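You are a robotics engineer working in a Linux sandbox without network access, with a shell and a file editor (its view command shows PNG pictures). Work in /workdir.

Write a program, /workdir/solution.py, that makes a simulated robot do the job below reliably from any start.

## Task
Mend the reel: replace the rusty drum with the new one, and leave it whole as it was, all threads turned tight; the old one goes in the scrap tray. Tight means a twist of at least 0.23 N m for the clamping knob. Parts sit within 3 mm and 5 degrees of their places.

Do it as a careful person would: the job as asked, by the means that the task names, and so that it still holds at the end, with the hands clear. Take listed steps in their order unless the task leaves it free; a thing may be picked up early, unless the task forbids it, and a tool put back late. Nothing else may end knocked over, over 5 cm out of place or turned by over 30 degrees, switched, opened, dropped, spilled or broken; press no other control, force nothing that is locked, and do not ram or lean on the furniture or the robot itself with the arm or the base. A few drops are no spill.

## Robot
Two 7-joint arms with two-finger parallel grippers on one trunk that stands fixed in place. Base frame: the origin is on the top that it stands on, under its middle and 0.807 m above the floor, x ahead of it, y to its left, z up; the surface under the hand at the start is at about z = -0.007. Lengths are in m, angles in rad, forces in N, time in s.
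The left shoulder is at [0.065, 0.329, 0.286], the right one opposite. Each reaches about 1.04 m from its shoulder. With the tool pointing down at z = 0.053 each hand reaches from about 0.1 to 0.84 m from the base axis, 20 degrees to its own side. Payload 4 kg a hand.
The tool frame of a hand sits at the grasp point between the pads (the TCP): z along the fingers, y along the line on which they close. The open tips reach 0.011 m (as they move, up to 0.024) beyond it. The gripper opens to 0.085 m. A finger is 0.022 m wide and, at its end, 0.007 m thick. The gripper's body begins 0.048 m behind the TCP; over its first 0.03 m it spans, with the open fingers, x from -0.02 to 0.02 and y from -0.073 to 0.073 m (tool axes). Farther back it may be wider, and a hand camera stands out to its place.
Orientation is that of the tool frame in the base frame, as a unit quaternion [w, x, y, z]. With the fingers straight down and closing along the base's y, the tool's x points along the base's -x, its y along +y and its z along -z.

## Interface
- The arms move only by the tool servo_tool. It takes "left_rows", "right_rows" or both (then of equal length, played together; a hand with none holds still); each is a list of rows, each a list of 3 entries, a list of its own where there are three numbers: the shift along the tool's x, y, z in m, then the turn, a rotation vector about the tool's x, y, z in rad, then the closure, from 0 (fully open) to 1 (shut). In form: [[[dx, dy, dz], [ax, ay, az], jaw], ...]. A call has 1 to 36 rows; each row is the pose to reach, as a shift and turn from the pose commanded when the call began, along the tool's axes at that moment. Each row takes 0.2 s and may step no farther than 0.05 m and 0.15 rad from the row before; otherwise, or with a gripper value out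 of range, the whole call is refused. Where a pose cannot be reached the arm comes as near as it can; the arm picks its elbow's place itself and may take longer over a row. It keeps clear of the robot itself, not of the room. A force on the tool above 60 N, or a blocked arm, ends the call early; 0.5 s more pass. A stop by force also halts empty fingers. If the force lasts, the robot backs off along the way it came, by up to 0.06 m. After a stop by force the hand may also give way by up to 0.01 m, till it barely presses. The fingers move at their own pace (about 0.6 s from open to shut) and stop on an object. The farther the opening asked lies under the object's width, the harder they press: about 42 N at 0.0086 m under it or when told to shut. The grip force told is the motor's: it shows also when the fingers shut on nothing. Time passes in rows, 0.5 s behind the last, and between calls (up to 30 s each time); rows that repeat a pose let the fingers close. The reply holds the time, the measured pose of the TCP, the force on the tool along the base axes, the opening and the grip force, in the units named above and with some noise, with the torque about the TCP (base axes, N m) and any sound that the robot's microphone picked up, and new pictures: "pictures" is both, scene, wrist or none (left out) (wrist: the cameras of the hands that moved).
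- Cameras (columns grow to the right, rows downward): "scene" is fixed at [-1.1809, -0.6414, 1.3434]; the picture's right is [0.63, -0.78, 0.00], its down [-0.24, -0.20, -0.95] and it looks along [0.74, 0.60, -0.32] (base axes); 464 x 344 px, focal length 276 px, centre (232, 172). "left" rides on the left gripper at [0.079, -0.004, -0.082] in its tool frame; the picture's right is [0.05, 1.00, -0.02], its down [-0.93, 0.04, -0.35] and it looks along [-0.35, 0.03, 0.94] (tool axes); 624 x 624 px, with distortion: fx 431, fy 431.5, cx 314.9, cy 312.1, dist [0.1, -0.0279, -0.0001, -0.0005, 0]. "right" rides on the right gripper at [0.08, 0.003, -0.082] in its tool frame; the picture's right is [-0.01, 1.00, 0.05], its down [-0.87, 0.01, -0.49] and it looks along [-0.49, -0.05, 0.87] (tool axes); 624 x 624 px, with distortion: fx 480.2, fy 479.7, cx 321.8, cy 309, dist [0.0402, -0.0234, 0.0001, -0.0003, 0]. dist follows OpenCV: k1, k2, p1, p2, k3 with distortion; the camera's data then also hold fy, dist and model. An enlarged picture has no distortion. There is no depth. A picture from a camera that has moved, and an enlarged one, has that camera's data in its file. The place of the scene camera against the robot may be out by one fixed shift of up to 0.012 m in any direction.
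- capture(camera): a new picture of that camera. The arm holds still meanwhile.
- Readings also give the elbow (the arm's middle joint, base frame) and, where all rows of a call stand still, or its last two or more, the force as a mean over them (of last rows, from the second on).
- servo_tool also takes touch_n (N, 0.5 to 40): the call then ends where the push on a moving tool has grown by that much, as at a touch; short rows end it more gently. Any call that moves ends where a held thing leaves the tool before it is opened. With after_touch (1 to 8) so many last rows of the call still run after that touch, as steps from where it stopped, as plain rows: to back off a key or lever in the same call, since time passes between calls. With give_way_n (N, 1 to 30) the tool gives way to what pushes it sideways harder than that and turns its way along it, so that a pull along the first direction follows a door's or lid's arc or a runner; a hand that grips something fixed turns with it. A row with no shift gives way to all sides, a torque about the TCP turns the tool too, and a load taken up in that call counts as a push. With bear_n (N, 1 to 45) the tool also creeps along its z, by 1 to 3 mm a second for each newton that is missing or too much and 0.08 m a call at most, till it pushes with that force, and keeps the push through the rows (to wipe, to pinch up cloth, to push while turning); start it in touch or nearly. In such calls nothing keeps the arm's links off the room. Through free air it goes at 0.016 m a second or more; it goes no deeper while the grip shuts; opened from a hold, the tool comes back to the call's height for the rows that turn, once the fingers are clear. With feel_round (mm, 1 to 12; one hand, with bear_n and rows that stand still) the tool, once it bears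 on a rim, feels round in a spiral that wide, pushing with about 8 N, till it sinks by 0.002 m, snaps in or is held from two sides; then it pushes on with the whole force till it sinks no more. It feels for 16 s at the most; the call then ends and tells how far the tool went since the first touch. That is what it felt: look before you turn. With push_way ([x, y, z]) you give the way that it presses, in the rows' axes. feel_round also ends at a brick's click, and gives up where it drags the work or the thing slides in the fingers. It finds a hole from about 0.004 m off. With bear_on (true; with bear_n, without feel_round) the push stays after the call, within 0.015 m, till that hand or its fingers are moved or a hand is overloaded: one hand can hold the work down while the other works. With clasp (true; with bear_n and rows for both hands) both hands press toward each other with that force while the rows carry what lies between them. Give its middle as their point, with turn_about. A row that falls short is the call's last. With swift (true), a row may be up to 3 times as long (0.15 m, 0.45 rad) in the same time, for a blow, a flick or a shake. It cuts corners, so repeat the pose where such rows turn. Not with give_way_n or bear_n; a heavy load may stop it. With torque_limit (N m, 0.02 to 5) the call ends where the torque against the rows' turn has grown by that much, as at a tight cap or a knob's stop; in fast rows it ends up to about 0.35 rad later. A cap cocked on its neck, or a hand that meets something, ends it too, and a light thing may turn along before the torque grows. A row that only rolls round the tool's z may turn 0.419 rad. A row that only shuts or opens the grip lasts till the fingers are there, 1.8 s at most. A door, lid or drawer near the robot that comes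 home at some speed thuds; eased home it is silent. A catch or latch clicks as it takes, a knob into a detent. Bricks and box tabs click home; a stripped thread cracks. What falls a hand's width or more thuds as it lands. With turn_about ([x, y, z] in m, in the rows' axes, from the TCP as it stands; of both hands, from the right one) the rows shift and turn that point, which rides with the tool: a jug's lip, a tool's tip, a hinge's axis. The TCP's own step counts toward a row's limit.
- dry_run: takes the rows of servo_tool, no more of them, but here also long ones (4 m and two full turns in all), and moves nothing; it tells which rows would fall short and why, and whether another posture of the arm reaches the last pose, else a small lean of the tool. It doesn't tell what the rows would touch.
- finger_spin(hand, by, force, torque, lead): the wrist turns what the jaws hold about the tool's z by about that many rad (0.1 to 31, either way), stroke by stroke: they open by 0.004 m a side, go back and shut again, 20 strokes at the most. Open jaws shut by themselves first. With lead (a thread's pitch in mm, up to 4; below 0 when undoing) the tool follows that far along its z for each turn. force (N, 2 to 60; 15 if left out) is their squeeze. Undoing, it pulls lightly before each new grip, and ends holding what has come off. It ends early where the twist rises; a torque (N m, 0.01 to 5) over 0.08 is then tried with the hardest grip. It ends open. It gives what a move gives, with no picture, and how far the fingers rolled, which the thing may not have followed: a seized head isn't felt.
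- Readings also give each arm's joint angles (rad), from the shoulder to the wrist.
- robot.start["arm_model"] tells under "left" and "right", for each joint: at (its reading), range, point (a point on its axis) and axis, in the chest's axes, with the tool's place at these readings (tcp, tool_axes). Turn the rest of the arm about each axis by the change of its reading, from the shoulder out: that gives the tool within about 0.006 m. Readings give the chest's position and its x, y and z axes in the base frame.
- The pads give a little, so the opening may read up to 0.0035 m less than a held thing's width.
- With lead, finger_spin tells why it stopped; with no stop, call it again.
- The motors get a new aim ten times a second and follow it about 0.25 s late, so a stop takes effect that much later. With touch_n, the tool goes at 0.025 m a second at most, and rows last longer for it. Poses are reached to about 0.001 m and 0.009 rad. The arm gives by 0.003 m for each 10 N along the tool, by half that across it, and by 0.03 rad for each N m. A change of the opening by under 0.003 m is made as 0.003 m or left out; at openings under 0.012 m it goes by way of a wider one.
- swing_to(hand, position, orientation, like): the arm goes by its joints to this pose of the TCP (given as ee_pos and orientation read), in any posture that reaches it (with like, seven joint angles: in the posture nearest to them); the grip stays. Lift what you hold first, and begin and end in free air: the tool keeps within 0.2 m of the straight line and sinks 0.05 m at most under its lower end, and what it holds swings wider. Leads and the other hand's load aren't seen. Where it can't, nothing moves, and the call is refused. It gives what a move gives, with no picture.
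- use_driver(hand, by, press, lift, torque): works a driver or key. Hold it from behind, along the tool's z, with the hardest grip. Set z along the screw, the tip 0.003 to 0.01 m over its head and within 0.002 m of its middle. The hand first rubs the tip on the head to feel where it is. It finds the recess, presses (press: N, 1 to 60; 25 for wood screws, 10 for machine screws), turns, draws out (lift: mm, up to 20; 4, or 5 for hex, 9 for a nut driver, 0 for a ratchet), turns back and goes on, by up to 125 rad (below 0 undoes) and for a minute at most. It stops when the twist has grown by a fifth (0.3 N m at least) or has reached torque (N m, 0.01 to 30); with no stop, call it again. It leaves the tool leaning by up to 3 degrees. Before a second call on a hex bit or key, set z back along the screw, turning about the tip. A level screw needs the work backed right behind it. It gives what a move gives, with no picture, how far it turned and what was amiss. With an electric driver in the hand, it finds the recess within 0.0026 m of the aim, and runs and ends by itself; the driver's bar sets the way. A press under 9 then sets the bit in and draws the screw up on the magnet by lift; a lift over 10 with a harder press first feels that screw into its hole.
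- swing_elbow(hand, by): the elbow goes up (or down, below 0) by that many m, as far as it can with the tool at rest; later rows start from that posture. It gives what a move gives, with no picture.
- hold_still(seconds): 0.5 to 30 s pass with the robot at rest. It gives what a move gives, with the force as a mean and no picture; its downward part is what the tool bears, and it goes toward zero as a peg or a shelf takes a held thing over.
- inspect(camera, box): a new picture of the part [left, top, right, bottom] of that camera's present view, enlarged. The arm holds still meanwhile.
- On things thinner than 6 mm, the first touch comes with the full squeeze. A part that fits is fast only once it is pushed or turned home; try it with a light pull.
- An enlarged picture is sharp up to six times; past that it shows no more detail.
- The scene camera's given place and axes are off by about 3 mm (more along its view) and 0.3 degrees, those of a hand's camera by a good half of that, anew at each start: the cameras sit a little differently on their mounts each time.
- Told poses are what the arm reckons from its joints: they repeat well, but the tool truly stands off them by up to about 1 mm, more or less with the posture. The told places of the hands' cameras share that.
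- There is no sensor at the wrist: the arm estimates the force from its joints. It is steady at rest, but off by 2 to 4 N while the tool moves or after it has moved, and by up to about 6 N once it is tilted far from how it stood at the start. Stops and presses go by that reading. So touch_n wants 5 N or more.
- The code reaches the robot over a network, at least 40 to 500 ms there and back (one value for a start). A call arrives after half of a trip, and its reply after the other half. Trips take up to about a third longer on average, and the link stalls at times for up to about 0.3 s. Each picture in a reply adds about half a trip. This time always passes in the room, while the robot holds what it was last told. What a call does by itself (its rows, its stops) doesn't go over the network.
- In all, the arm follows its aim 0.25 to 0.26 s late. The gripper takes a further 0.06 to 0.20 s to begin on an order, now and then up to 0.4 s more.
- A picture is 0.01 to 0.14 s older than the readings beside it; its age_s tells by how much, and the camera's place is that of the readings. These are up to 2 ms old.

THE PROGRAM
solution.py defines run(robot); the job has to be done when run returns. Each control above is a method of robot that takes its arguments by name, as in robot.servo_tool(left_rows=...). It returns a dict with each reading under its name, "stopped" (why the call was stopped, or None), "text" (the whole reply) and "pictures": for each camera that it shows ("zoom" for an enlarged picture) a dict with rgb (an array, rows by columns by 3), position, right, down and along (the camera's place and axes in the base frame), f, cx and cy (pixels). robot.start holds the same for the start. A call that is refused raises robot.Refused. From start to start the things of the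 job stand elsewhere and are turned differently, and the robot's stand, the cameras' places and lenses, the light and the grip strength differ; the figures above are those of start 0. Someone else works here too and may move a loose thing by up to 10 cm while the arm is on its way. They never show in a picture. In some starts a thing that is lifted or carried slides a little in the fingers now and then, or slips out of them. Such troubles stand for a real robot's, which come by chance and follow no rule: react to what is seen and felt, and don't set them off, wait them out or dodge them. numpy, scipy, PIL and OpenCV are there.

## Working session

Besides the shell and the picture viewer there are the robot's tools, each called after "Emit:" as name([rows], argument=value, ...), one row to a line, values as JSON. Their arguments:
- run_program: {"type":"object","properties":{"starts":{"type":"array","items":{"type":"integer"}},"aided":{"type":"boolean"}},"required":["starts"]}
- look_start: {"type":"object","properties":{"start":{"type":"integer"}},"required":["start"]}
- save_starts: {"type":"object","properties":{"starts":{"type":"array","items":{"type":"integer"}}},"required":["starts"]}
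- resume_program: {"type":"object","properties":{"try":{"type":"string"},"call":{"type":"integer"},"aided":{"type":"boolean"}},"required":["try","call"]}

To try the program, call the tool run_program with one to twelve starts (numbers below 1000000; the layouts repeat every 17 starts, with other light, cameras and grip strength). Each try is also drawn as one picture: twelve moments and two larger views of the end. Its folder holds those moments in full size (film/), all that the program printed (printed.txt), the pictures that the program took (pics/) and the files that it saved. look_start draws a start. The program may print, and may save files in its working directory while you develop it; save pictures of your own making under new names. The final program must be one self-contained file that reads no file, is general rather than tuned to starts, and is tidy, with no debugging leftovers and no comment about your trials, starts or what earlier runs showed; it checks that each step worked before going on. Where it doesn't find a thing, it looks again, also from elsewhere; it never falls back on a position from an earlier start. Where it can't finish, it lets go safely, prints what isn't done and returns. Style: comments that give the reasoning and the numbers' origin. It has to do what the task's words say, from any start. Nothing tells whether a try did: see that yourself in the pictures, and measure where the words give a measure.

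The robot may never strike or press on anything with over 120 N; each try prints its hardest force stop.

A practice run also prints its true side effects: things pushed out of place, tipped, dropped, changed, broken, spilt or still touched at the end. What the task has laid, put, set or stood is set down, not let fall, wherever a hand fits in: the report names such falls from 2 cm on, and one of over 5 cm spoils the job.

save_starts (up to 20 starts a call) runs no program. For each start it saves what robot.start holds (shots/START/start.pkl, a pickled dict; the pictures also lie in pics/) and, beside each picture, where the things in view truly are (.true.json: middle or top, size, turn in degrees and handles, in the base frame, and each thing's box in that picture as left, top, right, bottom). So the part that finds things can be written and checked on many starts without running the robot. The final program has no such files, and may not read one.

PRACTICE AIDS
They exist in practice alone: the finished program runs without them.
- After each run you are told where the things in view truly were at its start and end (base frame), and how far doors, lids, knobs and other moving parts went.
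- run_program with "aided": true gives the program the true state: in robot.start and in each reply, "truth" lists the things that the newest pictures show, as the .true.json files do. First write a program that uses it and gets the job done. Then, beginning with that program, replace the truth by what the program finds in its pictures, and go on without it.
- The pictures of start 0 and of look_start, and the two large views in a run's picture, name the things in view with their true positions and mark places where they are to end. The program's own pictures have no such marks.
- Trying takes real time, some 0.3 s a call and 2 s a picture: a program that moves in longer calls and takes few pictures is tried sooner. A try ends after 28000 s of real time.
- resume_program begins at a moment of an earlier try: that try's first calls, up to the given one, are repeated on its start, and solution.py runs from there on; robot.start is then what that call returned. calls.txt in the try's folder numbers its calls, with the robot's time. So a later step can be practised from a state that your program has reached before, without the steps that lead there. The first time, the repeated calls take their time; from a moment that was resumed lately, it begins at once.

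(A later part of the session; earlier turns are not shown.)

```bash
cd /workdir/dev; wc -l src/*; cat src/a_head.py src/b_arm.py
```

```text
   53 src/a_head.py
  180 src/b_arm.py
  134 src/c_shapes.py
  221 src/d_view.py
  270 src/e_bench.py
  295 src/f_handle.py
  154 src/g_job.py
 1307 total
"""Replace the rusty spring drum of a strap reel with the new one."""
import collections
import functools
import itertools

import cv2
import numpy as np
from scipy.spatial import cKDTree
from scipy.spatial.transform import Rotation

UP = np.array([0.0, 0.0, 1.0])


class Trouble(Exception):
    """A step did not go as planned; a fresh look and another go may mend it."""


class Slipped(Trouble):
    """The held part has left the fingers."""


def wrap(angle, period=2 * np.pi):
    return (angle + period / 2) % period - period / 2


def bearing(vector):
    return np.arctan2(vector[1], vector[0])


def level(angle):
    """The level unit vector of this bearing."""
    return np.array([np.cos(angle), np.sin(angle), 0.0])


def turn(vector):
    return Rotation.from_rotvec(vector).as_matrix()


def turn_vector(matrix):
    return Rotation.from_matrix(matrix).as_rotvec()


def turn_between(a, b):
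    """The shortest rotation vector that takes unit vector a to unit vector b."""
    axis = np.cross(a, b)
    sine = np.linalg.norm(axis)
    return axis * np.arctan2(sine, a @ b) / max(sine, 1e-12)


def facing(heading, tilt=0.0):
    """Tool axes: fingers down, camera toward heading, fingers then tipped that way by tilt."""
    return Rotation.from_euler("ZXY", [heading, np.pi, tilt]).as_matrix()


# ---------------------------------------------------------------- the arms

# Link lengths and the shoulder's place, as robot.start["arm_model"] gives them.
UPPER_ARM, FOREARM, HAND = 0.4208, 0.3144, 0.3095
SHOULDER = np.array([0.06, 0.33, 0.2857])
# The elbow's range lets the wrist be 0.244 to 0.735 m from the shoulder; these keep off the ends.
NEAREST, FARTHEST = 0.252, 0.728
# The last joint ends at 3.05 rad, and beyond 2.6 rad the arm makes way with its elbow.
MOST_ROLL = 2.55
# The wrist bends by 2.04 rad at most.
MOST_FLEX = 1.97
LINK_RADIUS = 0.05
# Along this x a hand passes both arms' feet and the mast, and stays short of the bench's back.
LANE = 0.28
WIDEST = 0.085


def tip_reach(opening):
    """How far the fingertips stand beyond the TCP: they swing on links 57 mm long."""
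    return np.sqrt(0.05705 ** 2 - (opening / 2 - 0.0051) ** 2) - 0.0325


def closure(opening):
    return float(np.clip(1 - opening / WIDEST, 0, 1))


class Arm:
    """One arm. Every move starts from the measured pose, so errors do not add up."""

    def __init__(self, robot, hand):
        self.robot, self.hand = robot, hand
        self.side = 1 if hand == "left" else -1
        self.shoulder = SHOULDER * [1, self.side, 1]
        self.opening = WIDEST
        self.mount_error, self.bench_tint = np.zeros(6), np.zeros(3)
        self.note(robot.start)

    def note(self, reply):
        def read(name):
            return np.array(reply[f"{self.hand}_{name}"], float)

        self.reply = reply
        self.pos, self.joints = read("ee_pos"), read("joint angles")
        self.rot = Rotation.from_quat(np.roll(read("orientation"), -1)).as_matrix()
        self.width, self.force, self.torque = float(read("width")), read("force"), read("ft_torque")

    def posture(self, pos, rot):
        """Joint angles and the elbow's place for a pose, with the elbow as high as it goes."""
        wrist = pos - HAND * rot[:, 2] - self.shoulder
        out = level(bearing(wrist))
        across = np.cross(UP, out)
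        bend = np.arccos(np.clip(
            (wrist @ wrist - UPPER_ARM ** 2 - FOREARM ** 2) / (2 * UPPER_ARM * FOREARM), -1, 1))
        pitch = np.arctan2(wrist @ out, wrist[2]) - np.arctan2(
            FOREARM * np.sin(bend), UPPER_ARM + FOREARM * np.cos(bend))
        forearm = np.sin(pitch + bend) * out + np.cos(pitch + bend) * UP
        hinge = turn_between(forearm, rot[:, 2])
        flex = np.copysign(np.linalg.norm(hinge) + 1e-9, hinge @ across)
        hinge /= flex
        twist = np.arctan2(np.cross(across, hinge) @ forearm, across @ hinge)
        zero = np.cross(rot[:, 2], hinge)
        roll = np.arctan2(np.cross(zero, rot[:, 0]) @ rot[:, 2], zero @ rot[:, 0])
        joints = [-self.side * bearing(wrist), pitch, 0, bend, self.side * twist, flex, self.side * roll]
        return np.array(joints), self.shoulder + UPPER_ARM * (np.sin(pitch) * out + np.cos(pitch) * UP)

    def reach(self, pos, rot):
        """How well the arm reaches a pose: under 0 not at all, from 1 on with room to spare."""
        span = np.linalg.norm(pos - HAND * rot[:, 2] - self.shoulder)
        ease = min(span - NEAREST, FARTHEST - span) / 0.025
        if ease < 0:
            return ease
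        joints = np.abs(self.posture(pos, rot)[0])
        return min(ease, (MOST_ROLL - joints[6]) / 0.4, (MOST_FLEX - joints[5]) / 0.15)

    def cloud(self, pos, rot, opening):
        """Points on the hand's edges, and the middles of balls of LINK_RADIUS from there to the shoulder."""
        joints = [pos - 0.19 * rot[:, 2], pos - HAND * rot[:, 2], self.posture(pos, rot)[1], self.shoulder]
        return (pos + hand_shape(round(opening, 3)).points @ rot.T,
                np.concatenate([np.linspace(a, b, 9) for a, b in zip(joints, joints[1:])]))

    def send(self, rows, pictures="none", **options):
        """Play rows; tell whether the touch or twist asked for has ended them."""
        self.note(self.robot.servo_tool(**{self.hand + "_rows": rows}, pictures=pictures, **options))
        stopped = self.reply["stopped"]
        if stopped and "left the tool" in stopped:
            raise Slipped("the part slipped out of the fingers")
        if stopped and (not options or "blocked" in stopped):
            raise Trouble(f"the {self.hand} arm was stopped: {stopped}")
        if "out of reach" in self.reply["text"]:
            raise Trouble(f"the {self.hand} arm fell short of its pose")
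        return bool(stopped)

    def row(self, shift=(0, 0, 0), spin=(0, 0, 0)):
        """A row from a shift and a rotation vector in the base's axes."""
        return [(shift @ self.rot).tolist(), (spin @ self.rot).tolist(), closure(self.opening)]

    def follow(self, poses, **options):
        for first in range(0, len(poses), 36):
            rows = [self.row(pos - self.pos, turn_vector(rot @ self.rot.T))
                    for pos, rot in poses[first:first + 36]]
            if self.send(rows, **options):
                return True
        return False

    def line(self, pos, rot=None, step=0.02, twist=0.12, **options):
        """Move straight, by step (m) and twist (rad) a row."""
        shift = pos - self.pos
        spin = np.zeros(3) if rot is None else turn_vector(rot @ self.rot.T)
        count = int(max(np.linalg.norm(shift) / step, np.linalg.norm(spin) / twist)) + 1
        return self.follow([(self.pos + shift * part, turn(spin * part) @ self.rot)
                            for part in np.arange(1, count + 1) / count], **options)

    def settle(self, pos, rot):
        """Go straight to a pose near by and trim away what the arm is off."""
        for _ in range(3):
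            if np.abs((pos - self.pos) / [1, 1, 3]).max() < 0.00025 and np.abs(rot - self.rot).max() < 0.007:
                return
            self.line(pos, rot)

    def route(self, pos, rot):
        """Poses from here to there, along the lane and never through the end of the wrist's roll."""
        def split(pos, rot):
            wrist = pos - HAND * rot[:, 2]
            lean = turn_between(-UP, rot[:, 2])
            roll = wrap(bearing(turn(-lean) @ rot[:, 0]) - bearing(wrist - self.shoulder))
            return np.array([wrist[0], wrist[1], pos[2], lean[0], lean[1], roll])

        start, end = split(self.pos, self.rot), split(pos, rot)
        last_joint = -self.side * self.joints[6]
        start[5] = last_joint + wrap(start[5] - last_joint)
        part = np.linspace(0, 1, 400)
        way = start + np.outer(part, end - start)
        length = abs(end[1] - start[1]) + 0.1 * abs(end[5] - start[5]) * (max(start[0], end[0]) > LANE)
        in_lane = np.minimum(1, np.minimum(part, 1 - part) * length / 0.1)
        way[:, 0] += in_lane * (LANE - way[:, 0])
        out = way[:, :2] - self.shoulder[:2]
        rots = (Rotation.from_rotvec(way[:, 3:6] * [1, 1, 0])
                * Rotation.from_rotvec(np.outer(way[:, 5] + bearing(out.T), UP))).as_matrix() @ facing(0)
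        places = way[:, :3] + HAND * rots[:, :, 2] * [1, 1, 0]
        # Where the wrist would come too near to its shoulder, it goes over it.
        rise = np.sqrt(np.maximum(0, NEAREST ** 2 - (out ** 2).sum(1)))
        over = self.shoulder[2] + rise + HAND * rots[:, 2, 2]
        places[:, 2] = np.where(rise > 0, np.maximum(places[:, 2], over), places[:, 2])
        swung = Rotation.from_matrix(rots[1:] @ rots[:-1].transpose(0, 2, 1)).magnitude()
        rows = np.cumsum(np.maximum(np.linalg.norm(np.diff(places, axis=0), axis=1) / 0.025, swung / 0.11))
        picked = np.flatnonzero(np.diff(rows.astype(int))) + 1
        return [(places[i], rots[i]) for i in picked] + [(pos, rot)]

    def travel(self, pos, rot):
        """Go to a pose in free air, and raise the elbow again if it has drifted aside."""
        self.follow(self.route(pos, rot))
        if abs(self.joints[2]) > 0.45:
            self.swing(pos, rot)

    def swing(self, pos, rot):
        try:
            self.note(self.robot.swing_to(
                hand=self.hand, position=pos.tolist(), like=self.posture(pos, rot)[0].tolist(),
                orientation=np.roll(Rotation.from_matrix(rot).as_quat(), 1).tolist()))
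        except self.robot.Refused:
            self.follow(self.route(pos, rot))

    def lookout(self, outward=1.15, tilt=0.3):
        """A pose 0.31 m up, swung outward by this angle; at a tilt of 0.3 the camera looks straight down."""
        rot = facing(self.side * outward, tilt)
        return self.shoulder + 0.17 * level(self.side * outward) + 0.32 * UP + HAND * rot[:, 2], rot

    def grip(self, opening):
        self.opening = opening
        self.send([self.row()] * 2)

    def look(self):
        self.send([self.row()], pictures="wrist")
        return View(self)

    def feel(self, pos, step=0.002):
        """Move straight until something is in the way; 8 N is twice the force reading's own wander."""
        return self.line(pos, step=step, touch_n=8)
```

```bash
cd /workdir/dev; cat src/c_shapes.py src/d_view.py
```

```text
# ---------------------------------------------------------------- shapes

def ring(radius, x=0.0, y=0.0, sides=None):
    """A regular outline whose sides touch the circle, the first one square to x."""
    sides = sides or int(np.clip(radius / 0.0003, 16, 72))
    angles = (np.arange(sides) + 0.5) * 2 * np.pi / sides
    return [x, y] + radius / np.cos(np.pi / sides) * np.stack([np.cos(angles), np.sin(angles)], 1)


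def oblong(length, width, x=0.0, y=0.0):
    return [x, y] + np.array([[1, 1], [-1, 1], [-1, -1], [1, -1]]) * [length / 2, width / 2]


class Shape:
    """Upright convex solids (outline, bottom, top) and marks (outline, height) on their faces."""

    def __init__(self, solids, marks=(), spacing=0.002):
        self.solids, self.marks, self.faces = solids, marks, []
        edges = []

        def edge(start, end, *sides):
            count = max(1, round(np.linalg.norm(end - start) / spacing))
            along = (end - start) / np.linalg.norm(end - start)
            edges.extend([start + (end - start) * (i + 0.5) / count, along, *(sides or (UP, -UP))]
                         for i in range(count))

        for outline, bottom, top in solids:
            sides = np.roll(outline, -1, 0) - outline
            normals = np.c_[sides[:, 1], -sides[:, 0], 0 * sides[:, 0]] / np.hypot(*sides.T)[:, None]
            self.faces.append((np.r_[normals, [UP, -UP]], np.r_[(normals[:, :2] * outline).sum(1), top, -bottom]))
            for i, corner in enumerate(outline):
                edge(np.r_[corner, bottom], np.r_[corner, top], normals[i - 1], normals[i])
        rims = [(outline, height) for outline, *heights in solids for height in heights]
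        for outline, height in rims + list(marks):
            for start, end in zip(outline, np.roll(outline, -1, 0)):
                edge(np.r_[start, height], np.r_[end, height])
        self.points, self.tangents, self.one_side, self.other_side = np.array(edges).transpose(1, 0, 2)

    def outlined(self, eye):
        """Which edge points draw a line: all rims, but upright edges only on the silhouette."""
        rays = eye - self.points
        return (rays * self.one_side).sum(1) * (rays * self.other_side).sum(1) < 0

    def hides(self, points, eye):
        """Which points have a solid between them and the eye, by clipping the rays face by face."""
        hidden = np.zeros(len(points), bool)
        for normals, offsets in self.faces:
            room = offsets - 0.0001 - points @ normals.T
            rate = (eye - points) @ normals.T + 1e-12
            enter = np.where(rate < 0, room / rate, 0).max(1)
            hidden |= np.maximum(enter, 0) < np.where(rate > 0, room / rate, 1).min(1)
        return hidden

    def distance(self, points, overhang=False):
        """About how far each point is from the solids; unless overhang, they reach to the ground."""
        last = None if overhang else -1
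        return np.min([(points @ normals[:last].T - offsets[:last]).max(1) for normals, offsets in self.faces], 0)


class Body:
    """A shape with its pose and size; pos is the middle of its underside."""

    def __init__(self, shape, pos, rot, scale=1.0):
        self.shape, self.pos, self.rot, self.scale = shape, np.array(pos, float), rot, scale
        self.match, self.mount_change = 0.0, np.zeros(6)

    @property
    def yaw(self):
        return bearing(self.rot[:, 0])

    @property
    def tilt(self):
        return np.arccos(np.clip(self.rot[2, 2], -1, 1))

    def world(self, points):
        return self.pos + self.scale * np.asarray(points) @ self.rot.T

    def local(self, points):
        return (points - self.pos) @ self.rot / self.scale

    def carried(self, before, after):
        """This body where it ends if it rides along with another."""
        spin = after.rot @ before.rot.T
        return Body(self.shape, after.pos + spin @ (self.pos - before.pos), spin @ self.rot, self.scale)

    def changed(self, change):
        """This body shifted, turned and grown by seven numbers."""
        return Body(self.shape, self.pos + change[:3], turn(change[3:6]) @ self.rot, self.scale + change[6])


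def joined(base, *others):
    """Upright bodies as one, in the axes of the first."""
    def placed(body, outline, *heights):
        points = base.local(body.world(np.c_[outline, np.zeros(len(outline))]))
        return points[:, :2], *(points[:, 2].mean() + heights)

    return Body(Shape([placed(body, *solid) for body in (base, *others) for solid in body.shape.solids],
                      [placed(body, *mark) for body in (base, *others) for mark in body.shape.marks]),
                base.pos, base.rot, base.scale)


@functools.lru_cache(None)
def hand_shape(opening):
    """The gripper in tool axes: pads, the links behind them, the housing, and last the camera."""
    tip, half = tip_reach(opening), opening / 2
    solids = []
    for side in (1, -1):
        solids += [(oblong(0.023, 0.009, y=side * (half + 0.004)), tip - 0.02, tip),
                   (oblong(0.023, 0.016, y=side * (half + 0.0075)), tip - 0.042, tip - 0.02),
                   (oblong(0.038, 0.03, y=side * (half + 0.015)), -0.08, tip - 0.042)]
    solids += [(oblong(0.04, min(0.13, 0.095 + opening)), -0.1, tip - 0.062), (oblong(0.022, 0.126), -0.1, tip - 0.078),
               (oblong(0.076, 0.086), -0.2, -0.07), (oblong(0.07, 0.05, x=0.07), -0.125, -0.072)]
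    return Shape(solids, spacing=0.012)


# The parts, measured by fitting these models to close pictures of a reel with a 162 mm frame.
# All parts of a reel are larger or smaller by one factor, which is measured on the spot.
BASE_TOP, POST_TOP, AXLE_TOP, POST_X = 0.0035, 0.0518, 0.0694, 0.06125
KNOB_TOP, BOARD_TOP = 0.0172, 0.0075
FRAME = Shape(
    [(oblong(0.162, 0.0983), 0, BASE_TOP), (ring(0.00375), BASE_TOP, 0.0677)]
    + [(oblong(0.007, 0.0456, x), BASE_TOP, POST_TOP) for x in (-POST_X, POST_X)]
    + [(ring(0.0029, x), POST_TOP, 0.0547) for x in (-POST_X, POST_X)],
    [(ring(0.0028), AXLE_TOP)] + [(ring(0.0027, x, y), BASE_TOP) for x, y in oblong(0.1473, 0.0805)])
DRUM = Shape([(ring(0.0258), 0, 0.0155)], [(ring(0.0226), 0.0155), (ring(0.0043), 0.0155)])
SPOOL = Shape([(ring(0.045), 0.0191, 0.021), (ring(0.042), 0.0019, 0.0191), (ring(0.045), 0, 0.0019),
               (ring(0.0143), 0.021, 0.0325)], [(ring(0.0043), 0.0325)])
PLATE = Shape([(oblong(0.141, 0.0472), 0, 0.003)],
              [(ring(0.0047), 0.003), (ring(0.0036, -POST_X), 0.003), (ring(0.0036, POST_X), 0.003)])
KNOB = Shape([(ring(0.015, sides=8), 0.0057, 0.0172), (ring(0.008), 0, 0.0057)], [(ring(0.0041), 0.0172)], 0.001)
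BOARD = Shape([(oblong(0.238, 0.2), 0, 0.0075)], spacing=0.004)
TRAY = Shape([(oblong(0.15, 0.13), 0, 0.03)], spacing=0.01)


# ---------------------------------------------------------------- seeing

# Relative changes of red, green and blue as brightness and two tints. The tints count more:
# shadows and glare change the brightness, but only another material changes the tint much.
TINTS = np.array([[1 / 3, 1 / 3, 1 / 3], [1.2, -1.2, 0], [0.7, 0.7, -1.4]], np.float32).T


class View:
    """The picture that an arm's last reply holds, with the hand as it then stood."""

    def __init__(self, arm):
        self.arm = arm
        self.picture = arm.reply["pictures"][arm.hand]
        self.hand = Body(Shape(hand_shape(arm.width).solids[:-1], spacing=1), arm.pos, arm.rot)
        self.rgb = cv2.GaussianBlur(np.asarray(self.picture["rgb"], np.float32), (0, 0), 0.7)

    def camera(self, change=0):
        """The camera's place and axes, corrected for how it truly sits on its mount."""
        error = self.arm.mount_error + change
        axes = np.array([self.picture[name] for name in ("right", "down", "along")]).T
        return self.picture["position"] + self.hand.rot @ error[:3], turn(self.hand.rot @ error[3:]) @ axes

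    def project(self, points, change=0):
        eye, axes = self.camera(change)
        seen = (points - eye) @ axes
        x, y = np.clip(seen[:, :2] / np.maximum(seen[:, 2:], 1e-6), -1, 1).T
        k1, k2, p1, p2, k3 = self.picture.get("dist", np.zeros(5))
        square = x * x + y * y
        stretch = 1 + square * (k1 + square * (k2 + square * k3)) + 2 * (p1 * y + p2 * x)
        focal = self.picture["f"]
        return np.stack([(x * stretch + p2 * square) * focal + self.picture["cx"],
                         (y * stretch + p1 * square) * self.picture.get("fy", focal) + self.picture["cy"]], 1)

    def shows(self, points, bodies=()):
        """Which points lie in the picture and behind neither the hand nor one of these bodies."""
        pixels, eye = self.project(points), self.camera()[0]
        shown = ((pixels > 3) & (pixels < np.array(self.rgb.shape[1::-1]) - 4)).all(1)
        for body in (self.hand, *bodies):
            shown[shown] = ~body.shape.hides(body.local(points[shown]), body.local(eye))
        return shown

    def sample(self, pixels):
        return cv2.remap(self.rgb, pixels.astype(np.float32), None, cv2.INTER_CUBIC,
                         borderMode=cv2.BORDER_REPLICATE)

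    def edges_near(self, body, others, reach, change=0):
        """Search the picture across each of the body's edge points in view, by reach pixels.

        Gives the points, the edges' normals in the picture, and at each half pixel of the search
        how clear an edge is there (0 to 1) and how far off it lies exactly.
        """
        shape = body.shape
        drawn = shape.outlined(body.local(self.camera()[0]))
        drawn[drawn] = self.shows(body.world(shape.points[drawn]), (body, *others))
        points = shape.points[drawn]
        pixels = self.project(body.world(points), change)
        steps = np.arange(-reach - 1, reach + 1.1, 0.5)
        if not drawn.any():
            return points, pixels, *np.zeros((2, 0, len(steps) - 4))
        along = self.project(body.world(points + 1e-4 * shape.tangents[drawn]), change) - pixels
        along /= np.linalg.norm(along, axis=1, keepdims=True) + 1e-12
        normals = along[:, ::-1] * [1, -1]
        across = pixels[:, None] + steps[:, None] * normals[:, None]
        lines = [self.sample(across + aside * along[:, None]) for aside in (-1.5, 0, 1.5)]
        profile = sum(lines) / 3
        light = profile.mean(1, keepdims=True) + 25
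        strength = np.linalg.norm((profile[:, 2:] - profile[:, :-2]) / light @ TINTS, axis=2)
        # An edge that crosses the model's at a slant is some other edge.
        strength -= np.linalg.norm((lines[2] - lines[0])[:, 1:-1] / light @ TINTS, axis=2) / 3
        before, here, after = strength[:, :-2], strength[:, 1:-1], strength[:, 2:]
        # Wood grain and camera grain stay under about 3 % a pixel.
        clear = np.where((here >= before) & (here > after) & (here > 0), here ** 2 / (here ** 2 + 0.04 ** 2), 0)
        bend = np.minimum(before - 2 * here + after, -1e-6)
        return points, normals, clear, steps[2:-2] + np.clip(0.25 * (before - after) / bend, -0.25, 0.25)

    def from_above(self, grid, height, bodies=()):
        """The picture laid onto a level grid, as brightness and tints, and which cells it shows."""
        points = (grid + height * UP).reshape(-1, 3)
        colours = np.maximum(self.sample(self.project(points).reshape(*grid.shape[:2], 2)), 0)
        return np.log(colours + 8) @ TINTS, self.shows(points, bodies).reshape(grid.shape[:2])

    def tint_of(self, body, points, others=()):
        """Brightness and tints, less the bench's, of those of the body's points that are in view."""
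        places = body.world(points)
        colours = np.maximum(self.sample(self.project(places)[None])[0], 0)
        return (np.log(colours + 8) @ TINTS - self.arm.bench_tint)[self.shows(places, (body, *others))]


def fit(body, views, doubt, others=(), reaches=(20, 8, 3)):
    """Lay the body's edges on the pictures' edges.

    doubt says how far off each may be: shift (3), turn (3), size, and the shift (3) and turn (3)
    of the camera on its mount; what is zero or left out stays. The new body's match is the share
    of its edges in view that the pictures bear out.
    """
    doubt = np.r_[doubt, np.zeros(13 - len(doubt))]
    free = np.diag(doubt)[doubt > 0]
    state = np.zeros(len(free))
    dice = np.random.default_rng(0)
    for reach in reaches:
        change = state @ free
        found = [view.edges_near(body.changed(change), others, reach, change[7:]) for view in views]
        clear, offsets = (np.concatenate([edges[i] for edges in found]) for i in (2, 3))
        if len(clear) < 20:
            return body.changed(np.zeros(7))

        def across(change):
            moved = body.changed(change)
            return np.concatenate([(view.project(moved.world(points), change[7:]) * normals).sum(1)
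                                   for view, (points, normals, _, _) in zip(views, found)])

        slope = (np.stack([across(change + 0.001 * way) for way in free], 1) - across(change)[:, None]) / 0.001
        each = np.arange(len(clear))
        # First a vote among many poses, as shadows and the drum's spiral would trap a plain descent.
        cells = np.arange(clear.shape[1])
        width = 1 + reach / 12
        votes = (clear[:, None] * np.exp(-((cells[:, None] - cells) / (2 * width)) ** 2)).max(2)
        votes[:, [0, -1]] = 0
        spread = np.minimum(1, 0.4 * reach / np.sqrt((slope ** 2).mean(0) + 1e-9))
        step = np.zeros(len(free))
        for share in (1, 0.6, 0.3):
            tries = step + np.r_[[0 * step], share * spread * dice.normal(size=(50 * reach, len(free)))]
            at = np.clip(np.rint(2 * (tries @ slope.T + reach)).astype(int), 0, cells[-1])
            step = tries[(votes[each, at].sum(1) - ((state + tries) ** 2).sum(1)).argmax()]
        # Then least squares. Neighbouring points err alike, so each counts as 1.5 pixels unsure.
        for _ in range(5):
            misses = (slope @ step)[:, None] - offsets
            weights = clear / (1 + (misses / width) ** 2) ** 2 / 1.5 ** 2
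            best = each, weights.argmax(1)
            step = step - np.linalg.solve(slope.T @ (weights[best][:, None] * slope) + np.eye(len(free)),
                                          slope.T @ (weights[best] * misses[best]) + state + step)
        state += step
    fitted = body.changed(state @ free)
    # Edges of both directions have to agree, or an oblong that has slid lengthwise would still pass.
    agree, ways = clear[best] * np.exp(-(misses[best] / 1.5) ** 2), slope[:, :2]
    fitted.match = np.sqrt(abs(np.linalg.det(agree * ways.T @ ways) / (np.linalg.det(ways.T @ ways) + 1e-9)))
    fitted.mount_change = (state @ free)[7:]
    return fitted


CELL = 0.002


def level_grid(low, high):
    """Points CELL apart at height 0, from the corner low to the corner high; x runs down the rows."""
    x, y = np.mgrid[low[0]:high[0]:CELL, low[1]:high[1]:CELL]
    return np.dstack([x, y, 0 * x])


def edge_field(views, grid, height, bodies=()):
    """The edges on a level grid, as the mean over the views.

    A gradient squared as a complex number keeps the edge's direction but not which side is lighter.
    """
    total, count = 0, 0
    for view in views:
        tints, shown = view.from_above(grid, height, bodies)
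        shown = cv2.erode(shown.astype(np.uint8), np.ones((5, 5)))
        gradient = cv2.Sobel(tints, -1, 0, 1, scale=0.125) + 1j * cv2.Sobel(tints, -1, 1, 0, scale=0.125)
        squared = (gradient ** 2).sum(2)
        total, count = total + shown * squared / (np.abs(squared) + 0.04 ** 2), count + shown
    return total / np.maximum(count, 1)


def tint_field(views, grid, height, test, bodies=()):
    """From 1 where all views see a tint that passes the test to -1 where none does; 0 if unseen."""
    total, count = 0, 0
    for view in views:
        tints, shown = view.from_above(grid, height, bodies)
        passed = test(cv2.blur(tints, (3, 3)) - view.arm.bench_tint)
        total, count = total + shown * np.where(passed, 1, -1), count + shown
    return total / np.maximum(count, 1)


def not_wood(tints):
    return np.hypot(tints[..., 1], tints[..., 2]) > 0.2


def red(tints):
    return tints[..., 1] > 0.45


def best_places(field, grid, points, weights, yaws, count=1):
    """Slide and turn weighted points over a field; gives (score, place, yaw) of the best fits."""
    half = int(np.linalg.norm(points, axis=1).max() / CELL) + 2
    planes = [cv2.GaussianBlur(part.astype(np.float32), (0, 0), 1) for part in (field.real, field.imag)]
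    scores = []
    for yaw in yaws:
        cells = np.rint(points @ turn(yaw * UP).T / CELL).astype(int) + half
        stencil = np.zeros((2 * half + 1,) * 2, np.complex64)
        np.add.at(stencil, (cells[:, 0], cells[:, 1]), weights * np.exp(2j * yaw * np.iscomplexobj(field)))
        scores.append(sum(cv2.filter2D(plane, -1, part / len(points), borderType=cv2.BORDER_CONSTANT)
                          for plane, part in zip(planes, (stencil.real, stencil.imag))))
    best, best_yaw = np.max(scores, 0), np.argmax(scores, 0)
    places = []
    for _ in range(count):
        cell = np.unravel_index(best.argmax(), best.shape)
        places.append((best[cell], grid[cell], yaws[best_yaw[cell]]))
        best[np.linalg.norm(grid - grid[cell], axis=2) < 0.02] = -np.inf
    return places


def candidates(shape, views, grid, height, scale, doubt, others=()):
    """Fits of a shape, from the places where the top of its first solid lies best on edges."""
    outline, _, top = shape.solids[0]
    rim = Shape([], [(outline * scale, 0)], spacing=CELL / 2)
    field = edge_field(views, grid, height + top * scale, others)
    yaws = np.radians(np.arange(0, 180, 2.5)) if len(outline) == 4 else [0.0]
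    for _, place, yaw in best_places(field, grid, rim.points, -np.exp(2j * bearing(rim.tangents.T)), yaws, 4):
        guess = Body(shape, place + height * UP, turn(yaw * UP), scale)
        # The two cameras disagree by some pixels, so only the one that sees more of it counts.
        shares = {view: view.shows(guess.world(shape.points[::5]), others).mean() for view in views}
        arm = max(views, key=lambda one: sum(shares[view] for view in views if view.arm is one.arm)).arm
        own = [view for view in views if view.arm is arm and shares[view] > 0.3]
        yield fit(guess, own, doubt, others, (16, 10, 4)) if own else guess


def best_match(bodies):
    return max(bodies, key=lambda body: body.match)
```

```bash
cd /workdir/dev; cat src/e_bench.py
```

```text
# ---------------------------------------------------------------- what stands where

# How a part is gripped: across what width, with the fingertips how high over its foot, best and at
# most, and from how many sides; and how high its foot is on the frame.
Kind = collections.namedtuple("Kind", "shape width tips highest sides seat")
ROUND = 24
PARTS = {"knob": Kind(KNOB, 0.03, 0.004, 0.01, 8, 0.0548),
         "plate": Kind(PLATE, 0.0472, -0.007, 0.0015, 2, 0.052),
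         "spool": Kind(SPOOL, 0.0286, 0.0228, 0.026, ROUND, 0.019),
         "rusty drum": Kind(DRUM, 0.0516, 0.0025, 0.007, ROUND, BASE_TOP),
         "new drum": Kind(DRUM, 0.0516, 0.0025, 0.007, ROUND, BASE_TOP)}
# The open jaws are this much wider than the part that they come for.
JAW_ROOM = 0.014
# Heights over the bench: of the empty hand, whose camera then sees all of the reel, and of the
# foot of a carried part, which then clears the axle.
HOVER, CARRY = 0.13, 0.087
# Right fits bear out half of the edges or more, chance fits on clutter about a third at most.
SEEN = 0.42
# The arms' feet and the mast between them, and the wall shelves, which an elbow can reach.
FEET = Shape([(ring(0.055, 0.06, y, 12), -0.1, 0.35) for y in (-0.33, 0.33)]
             + [(ring(0.065, sides=12), -0.1, 1.0)], spacing=1)
SHELVES = Shape([(oblong(0.4, 2, 0.6), 0.52, 1.2)], spacing=1)


class Bench:
    """What is known of the things on the bench, how to find them, and where a hand has room."""

    def __init__(self, robot):
        self.arms = [Arm(robot, "left"), Arm(robot, "right")]
        self.things = {}
        self.top, self.scale = -0.005, 1.0
        self.grid = level_grid((0.06, -0.7), (0.56, 0.72))
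        self.taken = np.zeros(self.grid.shape[:2], bool)

    def bodies(self, *but):
        return [body for name, body in self.things.items() if name not in but]

    def screens(self, *but):
        """The things that can hide a part; the tray is hollow and the riser is out of the way."""
        return self.bodies("tray", "riser", *but)

    def at_height(self, pos, height):
        return np.r_[pos[:2], self.top + height]

    def seat(self, name, height=None):
        """A part as it sits on the frame."""
        frame, kind = self.things["frame"], PARTS[name]
        return Body(kind.shape, frame.world((height or kind.seat) * UP), frame.rot, self.scale)

    def on_axle(self, name):
        x, y, z = self.things["frame"].local(self.things[name].pos)
        return np.hypot(x, y) < 0.003 and z < AXLE_TOP - 0.002

    def stack(self):
        return [name for name in PARTS if name in self.things and self.on_axle(name)]

    def reel(self):
        return joined(*(self.things[name] for name in ["frame", *self.stack()]))

    def note(self, name, body):
        """Remember where a thing is; the frame takes along what is on its axle."""
        for part in self.stack() if name == "frame" else ():
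            self.things[part] = self.things[part].carried(self.things[name], body)
        self.things[name] = body

    # ---- finding

    def read_survey(self, views):
        """Find everything in pictures from high up; tell whether all of it was there."""
        strip = (self.grid[..., 0] < 0.36) & (np.abs(self.grid[..., 1]) < 0.55)
        for arm in self.arms:
            seen = [view.from_above(self.grid, self.top) for view in views if view.arm is arm]
            arm.bench_tint = np.median(np.concatenate([tints[shown & strip] for tints, shown in seen]), 0)
        self.things = {"frame": Body(FRAME, np.zeros(3), np.eye(3), self.scale)}
        self.things.update({name: self.seat(name) for name in ("rusty drum", "spool", "plate", "knob")})
        reel = best_match(body for scale in (0.95, 0.98, 1.01, 1.04, 1.07) for body in candidates(
            self.reel().shape, views, self.grid, self.top, scale, [0.003, 0.003, 0.005, 0, 0, 0.03, 0.02]))
        if reel.match < SEEN:
            return False
        self.set_frame(reel)
        foreign = tint_field(views, self.grid, self.top, not_wood) >= 0
        self.taken = cv2.morphologyEx(foreign.astype(np.uint8), cv2.MORPH_OPEN, np.ones((5, 5))) > 0
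        self.find_riser(views)
        return self.find_tray(views) and self.search("new drum", views) and self.find_board(views)

    def set_frame(self, frame):
        """Take a closer measurement of the frame, and with it of the bench's height and the parts' size."""
        stack, growth = self.stack(), frame.scale / self.scale
        self.top, self.scale = frame.pos[2], frame.scale
        self.note("frame", Body(FRAME, frame.pos, frame.rot, frame.scale))
        for name, body in self.things.items():
            if name in stack:
                body.pos, body.scale = frame.pos + growth * (body.pos - frame.pos), self.scale
            elif name == "new drum":
                body.pos, body.rot, body.scale = self.at_height(body.pos, BOARD_TOP), np.eye(3), self.scale

    def find_riser(self, views):
        """The row of tall things at the back, by the foot of the leaflet: paper behind wood.

        The leaflet is 0.42 m wide and stands 0.135 m up, 0.035 m behind its riser's front.
        """
        patch = level_grid((-0.025, -0.21), (0.026, 0.21)).reshape(-1, 3)
        back = level_grid((0.33, -0.55), (0.64, 0.55))
        paper = tint_field(views, back, self.top + 0.135, lambda tints: not_wood(tints) & (tints[..., 0] > -0.3))
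        _, place, yaw = best_places(paper, back, patch, np.sign(patch[:, 0]), np.radians(range(-20, 21, 2)))[0]
        steps = Shape([(oblong(0.4, 2, 0.165), 0, 0.137), (oblong(0.4, 2, 0.2), 0, 0.2),
                       (oblong(0.4, 2, 0.24), 0, 0.4)], spacing=1)
        self.things["riser"] = Body(steps, self.at_height(place, 0), turn(yaw * UP))

    def find_tray(self, views):
        patch = level_grid((-0.075, -0.065), (0.076, 0.066)).reshape(-1, 3)
        field = tint_field(views, self.grid, self.top + 0.02, red, self.screens())
        score, place, yaw = best_places(field, self.grid, patch, 1, np.radians(range(0, 180, 6)))[0]
        if score > 0.55:
            self.things["tray"] = Body(TRAY, self.at_height(place, 0), turn(yaw * UP))
        return score > 0.55

    def find_board(self, views):
        drum = self.things["new drum"].pos
        board = best_match(candidates(BOARD, views, level_grid(drum - 0.3, drum + 0.3), self.top, self.scale,
                                      [0.003, 0.003, 0.003, 0, 0, 0.02, 0.01]))
        self.things["board"] = board
        return board.match > SEEN

    def is_it(self, name, body, views):
        """Whether a fit is the thing. Of the drums, only the new one has a rim bluer than the bench."""
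        if body.match < SEEN or body.shape not in (DRUM, KNOB):
            return body.match >= SEEN
        radius, height = (0.0242, 0.0155) if body.shape is DRUM else (0.01, 0.0172)
        skin = np.c_[ring(radius, sides=24), np.full(24, height)]
        tints = np.concatenate([view.tint_of(body, skin, self.screens(name)) for view in views])
        if not len(tints):
            return False
        light, _, yellow = np.median(tints, 0)
        return light < -0.4 if body.shape is KNOB else (yellow < -0.45) == (name == "new drum")

    def refit(self, name, views, slack=0.003):
        """Fit a thing near where it is thought to be, and note it if it is there.

        One picture tells height and tilt less well than the rest, so these change only where
        that clearly fits better.
        """
        if name == "tray":
            return self.find_tray(views)
        body, others = self.things[name], self.screens(name)
        spin = 0 if body.shape in (DRUM, SPOOL) else 0.05
        yaws = (-0.3, -0.15, 0, 0.15, 0.3) if body.shape is KNOB else (0,)
        shift = [slack, slack, 0]
        if name in self.stack():
            shift = [0.0002, 0.0002, 0.002] if name == "knob" else [0.0007, 0.0007, 0.0005]
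        found = best_match(fit(body.changed(np.r_[0, 0, 0, yaw * UP, 0]), views, shift + [0, 0, spin], others)
                           for yaw in yaws)
        if body.shape is not FRAME:
            loose = best_match(fit(start, views, [slack, slack, slack, 0.06, 0.06, spin], others, reaches)
                               for start, reaches in ((body, (30, 16, 8, 3)), (found, (8, 5, 3))))
            if loose.match > found.match + 0.04:
                found = loose
        there = self.is_it(name, found, views)
        if there:
            self.note(name, found)
        return there

    def search(self, name, views):
        """Look all over the pictures for a thing, lying on the bench or on something."""
        if name == "tray":
            return self.find_tray(views)
        loose, riders = name in PARTS, () if name in PARTS else self.stack()
        shape = PARTS[name].shape if loose else self.reel().shape
        others, last = self.screens(name, *riders), self.things.get(name)
        doubt = [0.004, 0.004, 0.006 * loose, 0.08 * loose, 0.08 * loose, 0 if shape in (DRUM, SPOOL) else 0.1]
        found = [body for height in ((0.004, 0.025, 0.05) if loose else (0,))
                 for body in candidates(shape, views, self.grid, self.top + height, self.scale, doubt, others)
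                 if self.is_it(name, body, views)]
        if found:
            body = best_match(found)
            if last and abs(wrap(body.yaw - last.yaw)) > np.pi / 2:
                body.rot = body.rot @ turn(np.pi * UP)
            body.shape = shape if loose else FRAME
            self.note(name, body)
        return bool(found)

    # ---- room for the hands

    def ease(self, arm, pos, rot, opening, but=()):
        """How easy a pose is: under 0 it is out of reach or hits something, at 1 there is room to spare."""
        ease = min(1, arm.reach(pos, rot))
        if ease < 0:
            return ease
        hand, links = arm.cloud(pos, rot, opening)
        # Only the fingers have to come close to things; the rest keeps 5 mm more away.
        spare = np.where((hand - pos) @ rot[:, 2] < -0.025, 0.005, 0)
        gaps = [(hand[:, 2] - self.top + 0.01 - 4 * spare).min(), FEET.distance(hand).min() - 0.012,
                FEET.distance(links[:18]).min() - LINK_RADIUS - 0.012,
                SHELVES.distance(links, overhang=True).min() - LINK_RADIUS]
        for body in self.bodies(*but):
            gaps += [(body.shape.distance(body.local(hand)) - spare).min(),
                     body.shape.distance(body.local(links)).min() - LINK_RADIUS]
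        return min(ease, min(gaps) / 0.008)

    def open_for(self, name):
        return PARTS[name].width * self.scale + JAW_ROOM

    def grip_pose(self, name, body, heading, tilt):
        """The tool's pose for a grip on a part; heading and tilt count in the part's own axes."""
        kind = PARTS[name]
        rot = body.rot @ facing(heading, tilt)
        # The pads meet the part's axis 6 mm from their ends; tilted, their lower corners dip.
        middle = body.world((kind.tips + 0.006 + 0.011 * abs(np.sin(tilt))) * UP)
        return middle - (tip_reach(kind.width * self.scale) - 0.006) * rot[:, 2], rot

    def grip_ease(self, arm, name, pos, rot):
        """The ease of a grip, and of the place above it that the hand comes from."""
        opening = self.open_for(name)
        in_tray = TRAY.distance(self.things["tray"].local(self.at_height(pos, 0)[None]))[0] < -0.025
        but = (name, "board") + ("tray",) * bool(in_tray)
        # The fingertips end just over whatever the part lies on, so they are tried a little higher.
        ease = self.ease(arm, pos + 0.005 * UP, rot, opening, but)
        if ease < 0:
            return ease
        return min(ease, arm.reach(pos, rot), self.ease(arm, self.at_height(pos, HOVER), rot, opening, but))

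    def grips(self, arm, name, body, tilt):
        """(ease, heading) of the grips on a part with this tilt, the best first; less roll breaks ties."""
        rated = []
        for heading in np.arange(PARTS[name].sides) * 2 * np.pi / PARTS[name].sides:
            pose = self.grip_pose(name, body, heading, tilt)
            ease = self.grip_ease(arm, name, *pose)
            rated.append((ease * (1 - 0.02 * abs(arm.posture(*pose)[0][6])), heading))
        return sorted(rated, reverse=True)

    def free_spot(self, name, users):
        """(ease, body): where a part can stand on the bare bench for each (arm, tilt) of users."""
        cells = (self.grid + self.top * UP).reshape(-1, 3)
        room = cv2.distanceTransform((~self.taken).astype(np.uint8), cv2.DIST_L2, 5) * CELL
        for body in [Body(FEET, np.zeros(3), np.eye(3)), *self.bodies(name)]:
            room = np.minimum(room, body.shape.distance(body.local(cells)).reshape(room.shape))
        # The knob is to carry the plate, which is hard to pick off a bare top, so it needs the plate's room.
        long = name == "plate" or name == "knob" and self.on_axle("plate") and self.on_axle("rusty drum")
        circles = [(-0.05, 0.034), (0, 0.04), (0.05, 0.034)] if long else [(0, 0.048 if name == "spool" else 0.04)]
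        spots = self.grid[::4, ::4].reshape(-1, 3)
        # Best is near the reel, but out of the way of a hand on it, and away from the robot's feet.
        merit = (np.minimum(spots[:, 0] - 0.14, 0) / 0.1
                 - abs(np.linalg.norm(spots - self.things["frame"].pos, axis=1) - 0.15) / 0.6)
        for arm, tilt in users:
            out = np.linalg.norm((spots - arm.shoulder)[:, :2], axis=1)
            inside = np.minimum(out - 0.25, 0.71 - out) + HAND * abs(np.sin(tilt)) / 2
            merit += np.where(inside > 0, np.minimum(inside / 0.06, 0.5), -np.inf)
        yaws = np.radians(np.arange(0, 180, 15)) if long else [0.0]
        margins = np.array([np.min([self.cell_of(room, spots + along * level(yaw)) - radius
                                    for along, radius in circles], 0) for yaw in yaws])
        merits = np.where(margins > 0.002, merit + np.minimum(margins / 0.025, 1), -np.inf)
        best = (-1, None)
        for _ in range(25):
            way, spot = np.unravel_index(merits.argmax(), merits.shape)
            if merits[way, spot] == -np.inf or best[0] > 0.5:
                break
            merits[:, np.linalg.norm(spots - spots[spot], axis=1) < 0.02] = -np.inf
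            body = Body(PARTS[name].shape, self.at_height(spots[spot], 0), turn(yaws[way] * UP), self.scale)
            eases = [self.grips(arm, name, body, tilt)[0][0] for arm, tilt in users]
            if long and name == "knob":
                eases.append(self.grips(users[0][0], "plate", body.changed(np.r_[0.017 * UP, 0, 0, 0, 0]), 0)[0][0])
            if min(eases) > best[0]:
                best = (min(eases), body)
        return best

    def cell_of(self, field, places):
        cells = np.rint((places - self.grid[0, 0])[:, :2] / CELL).astype(int)
        return field[tuple(np.clip(cells, 0, np.array(field.shape) - 1).T)]
```

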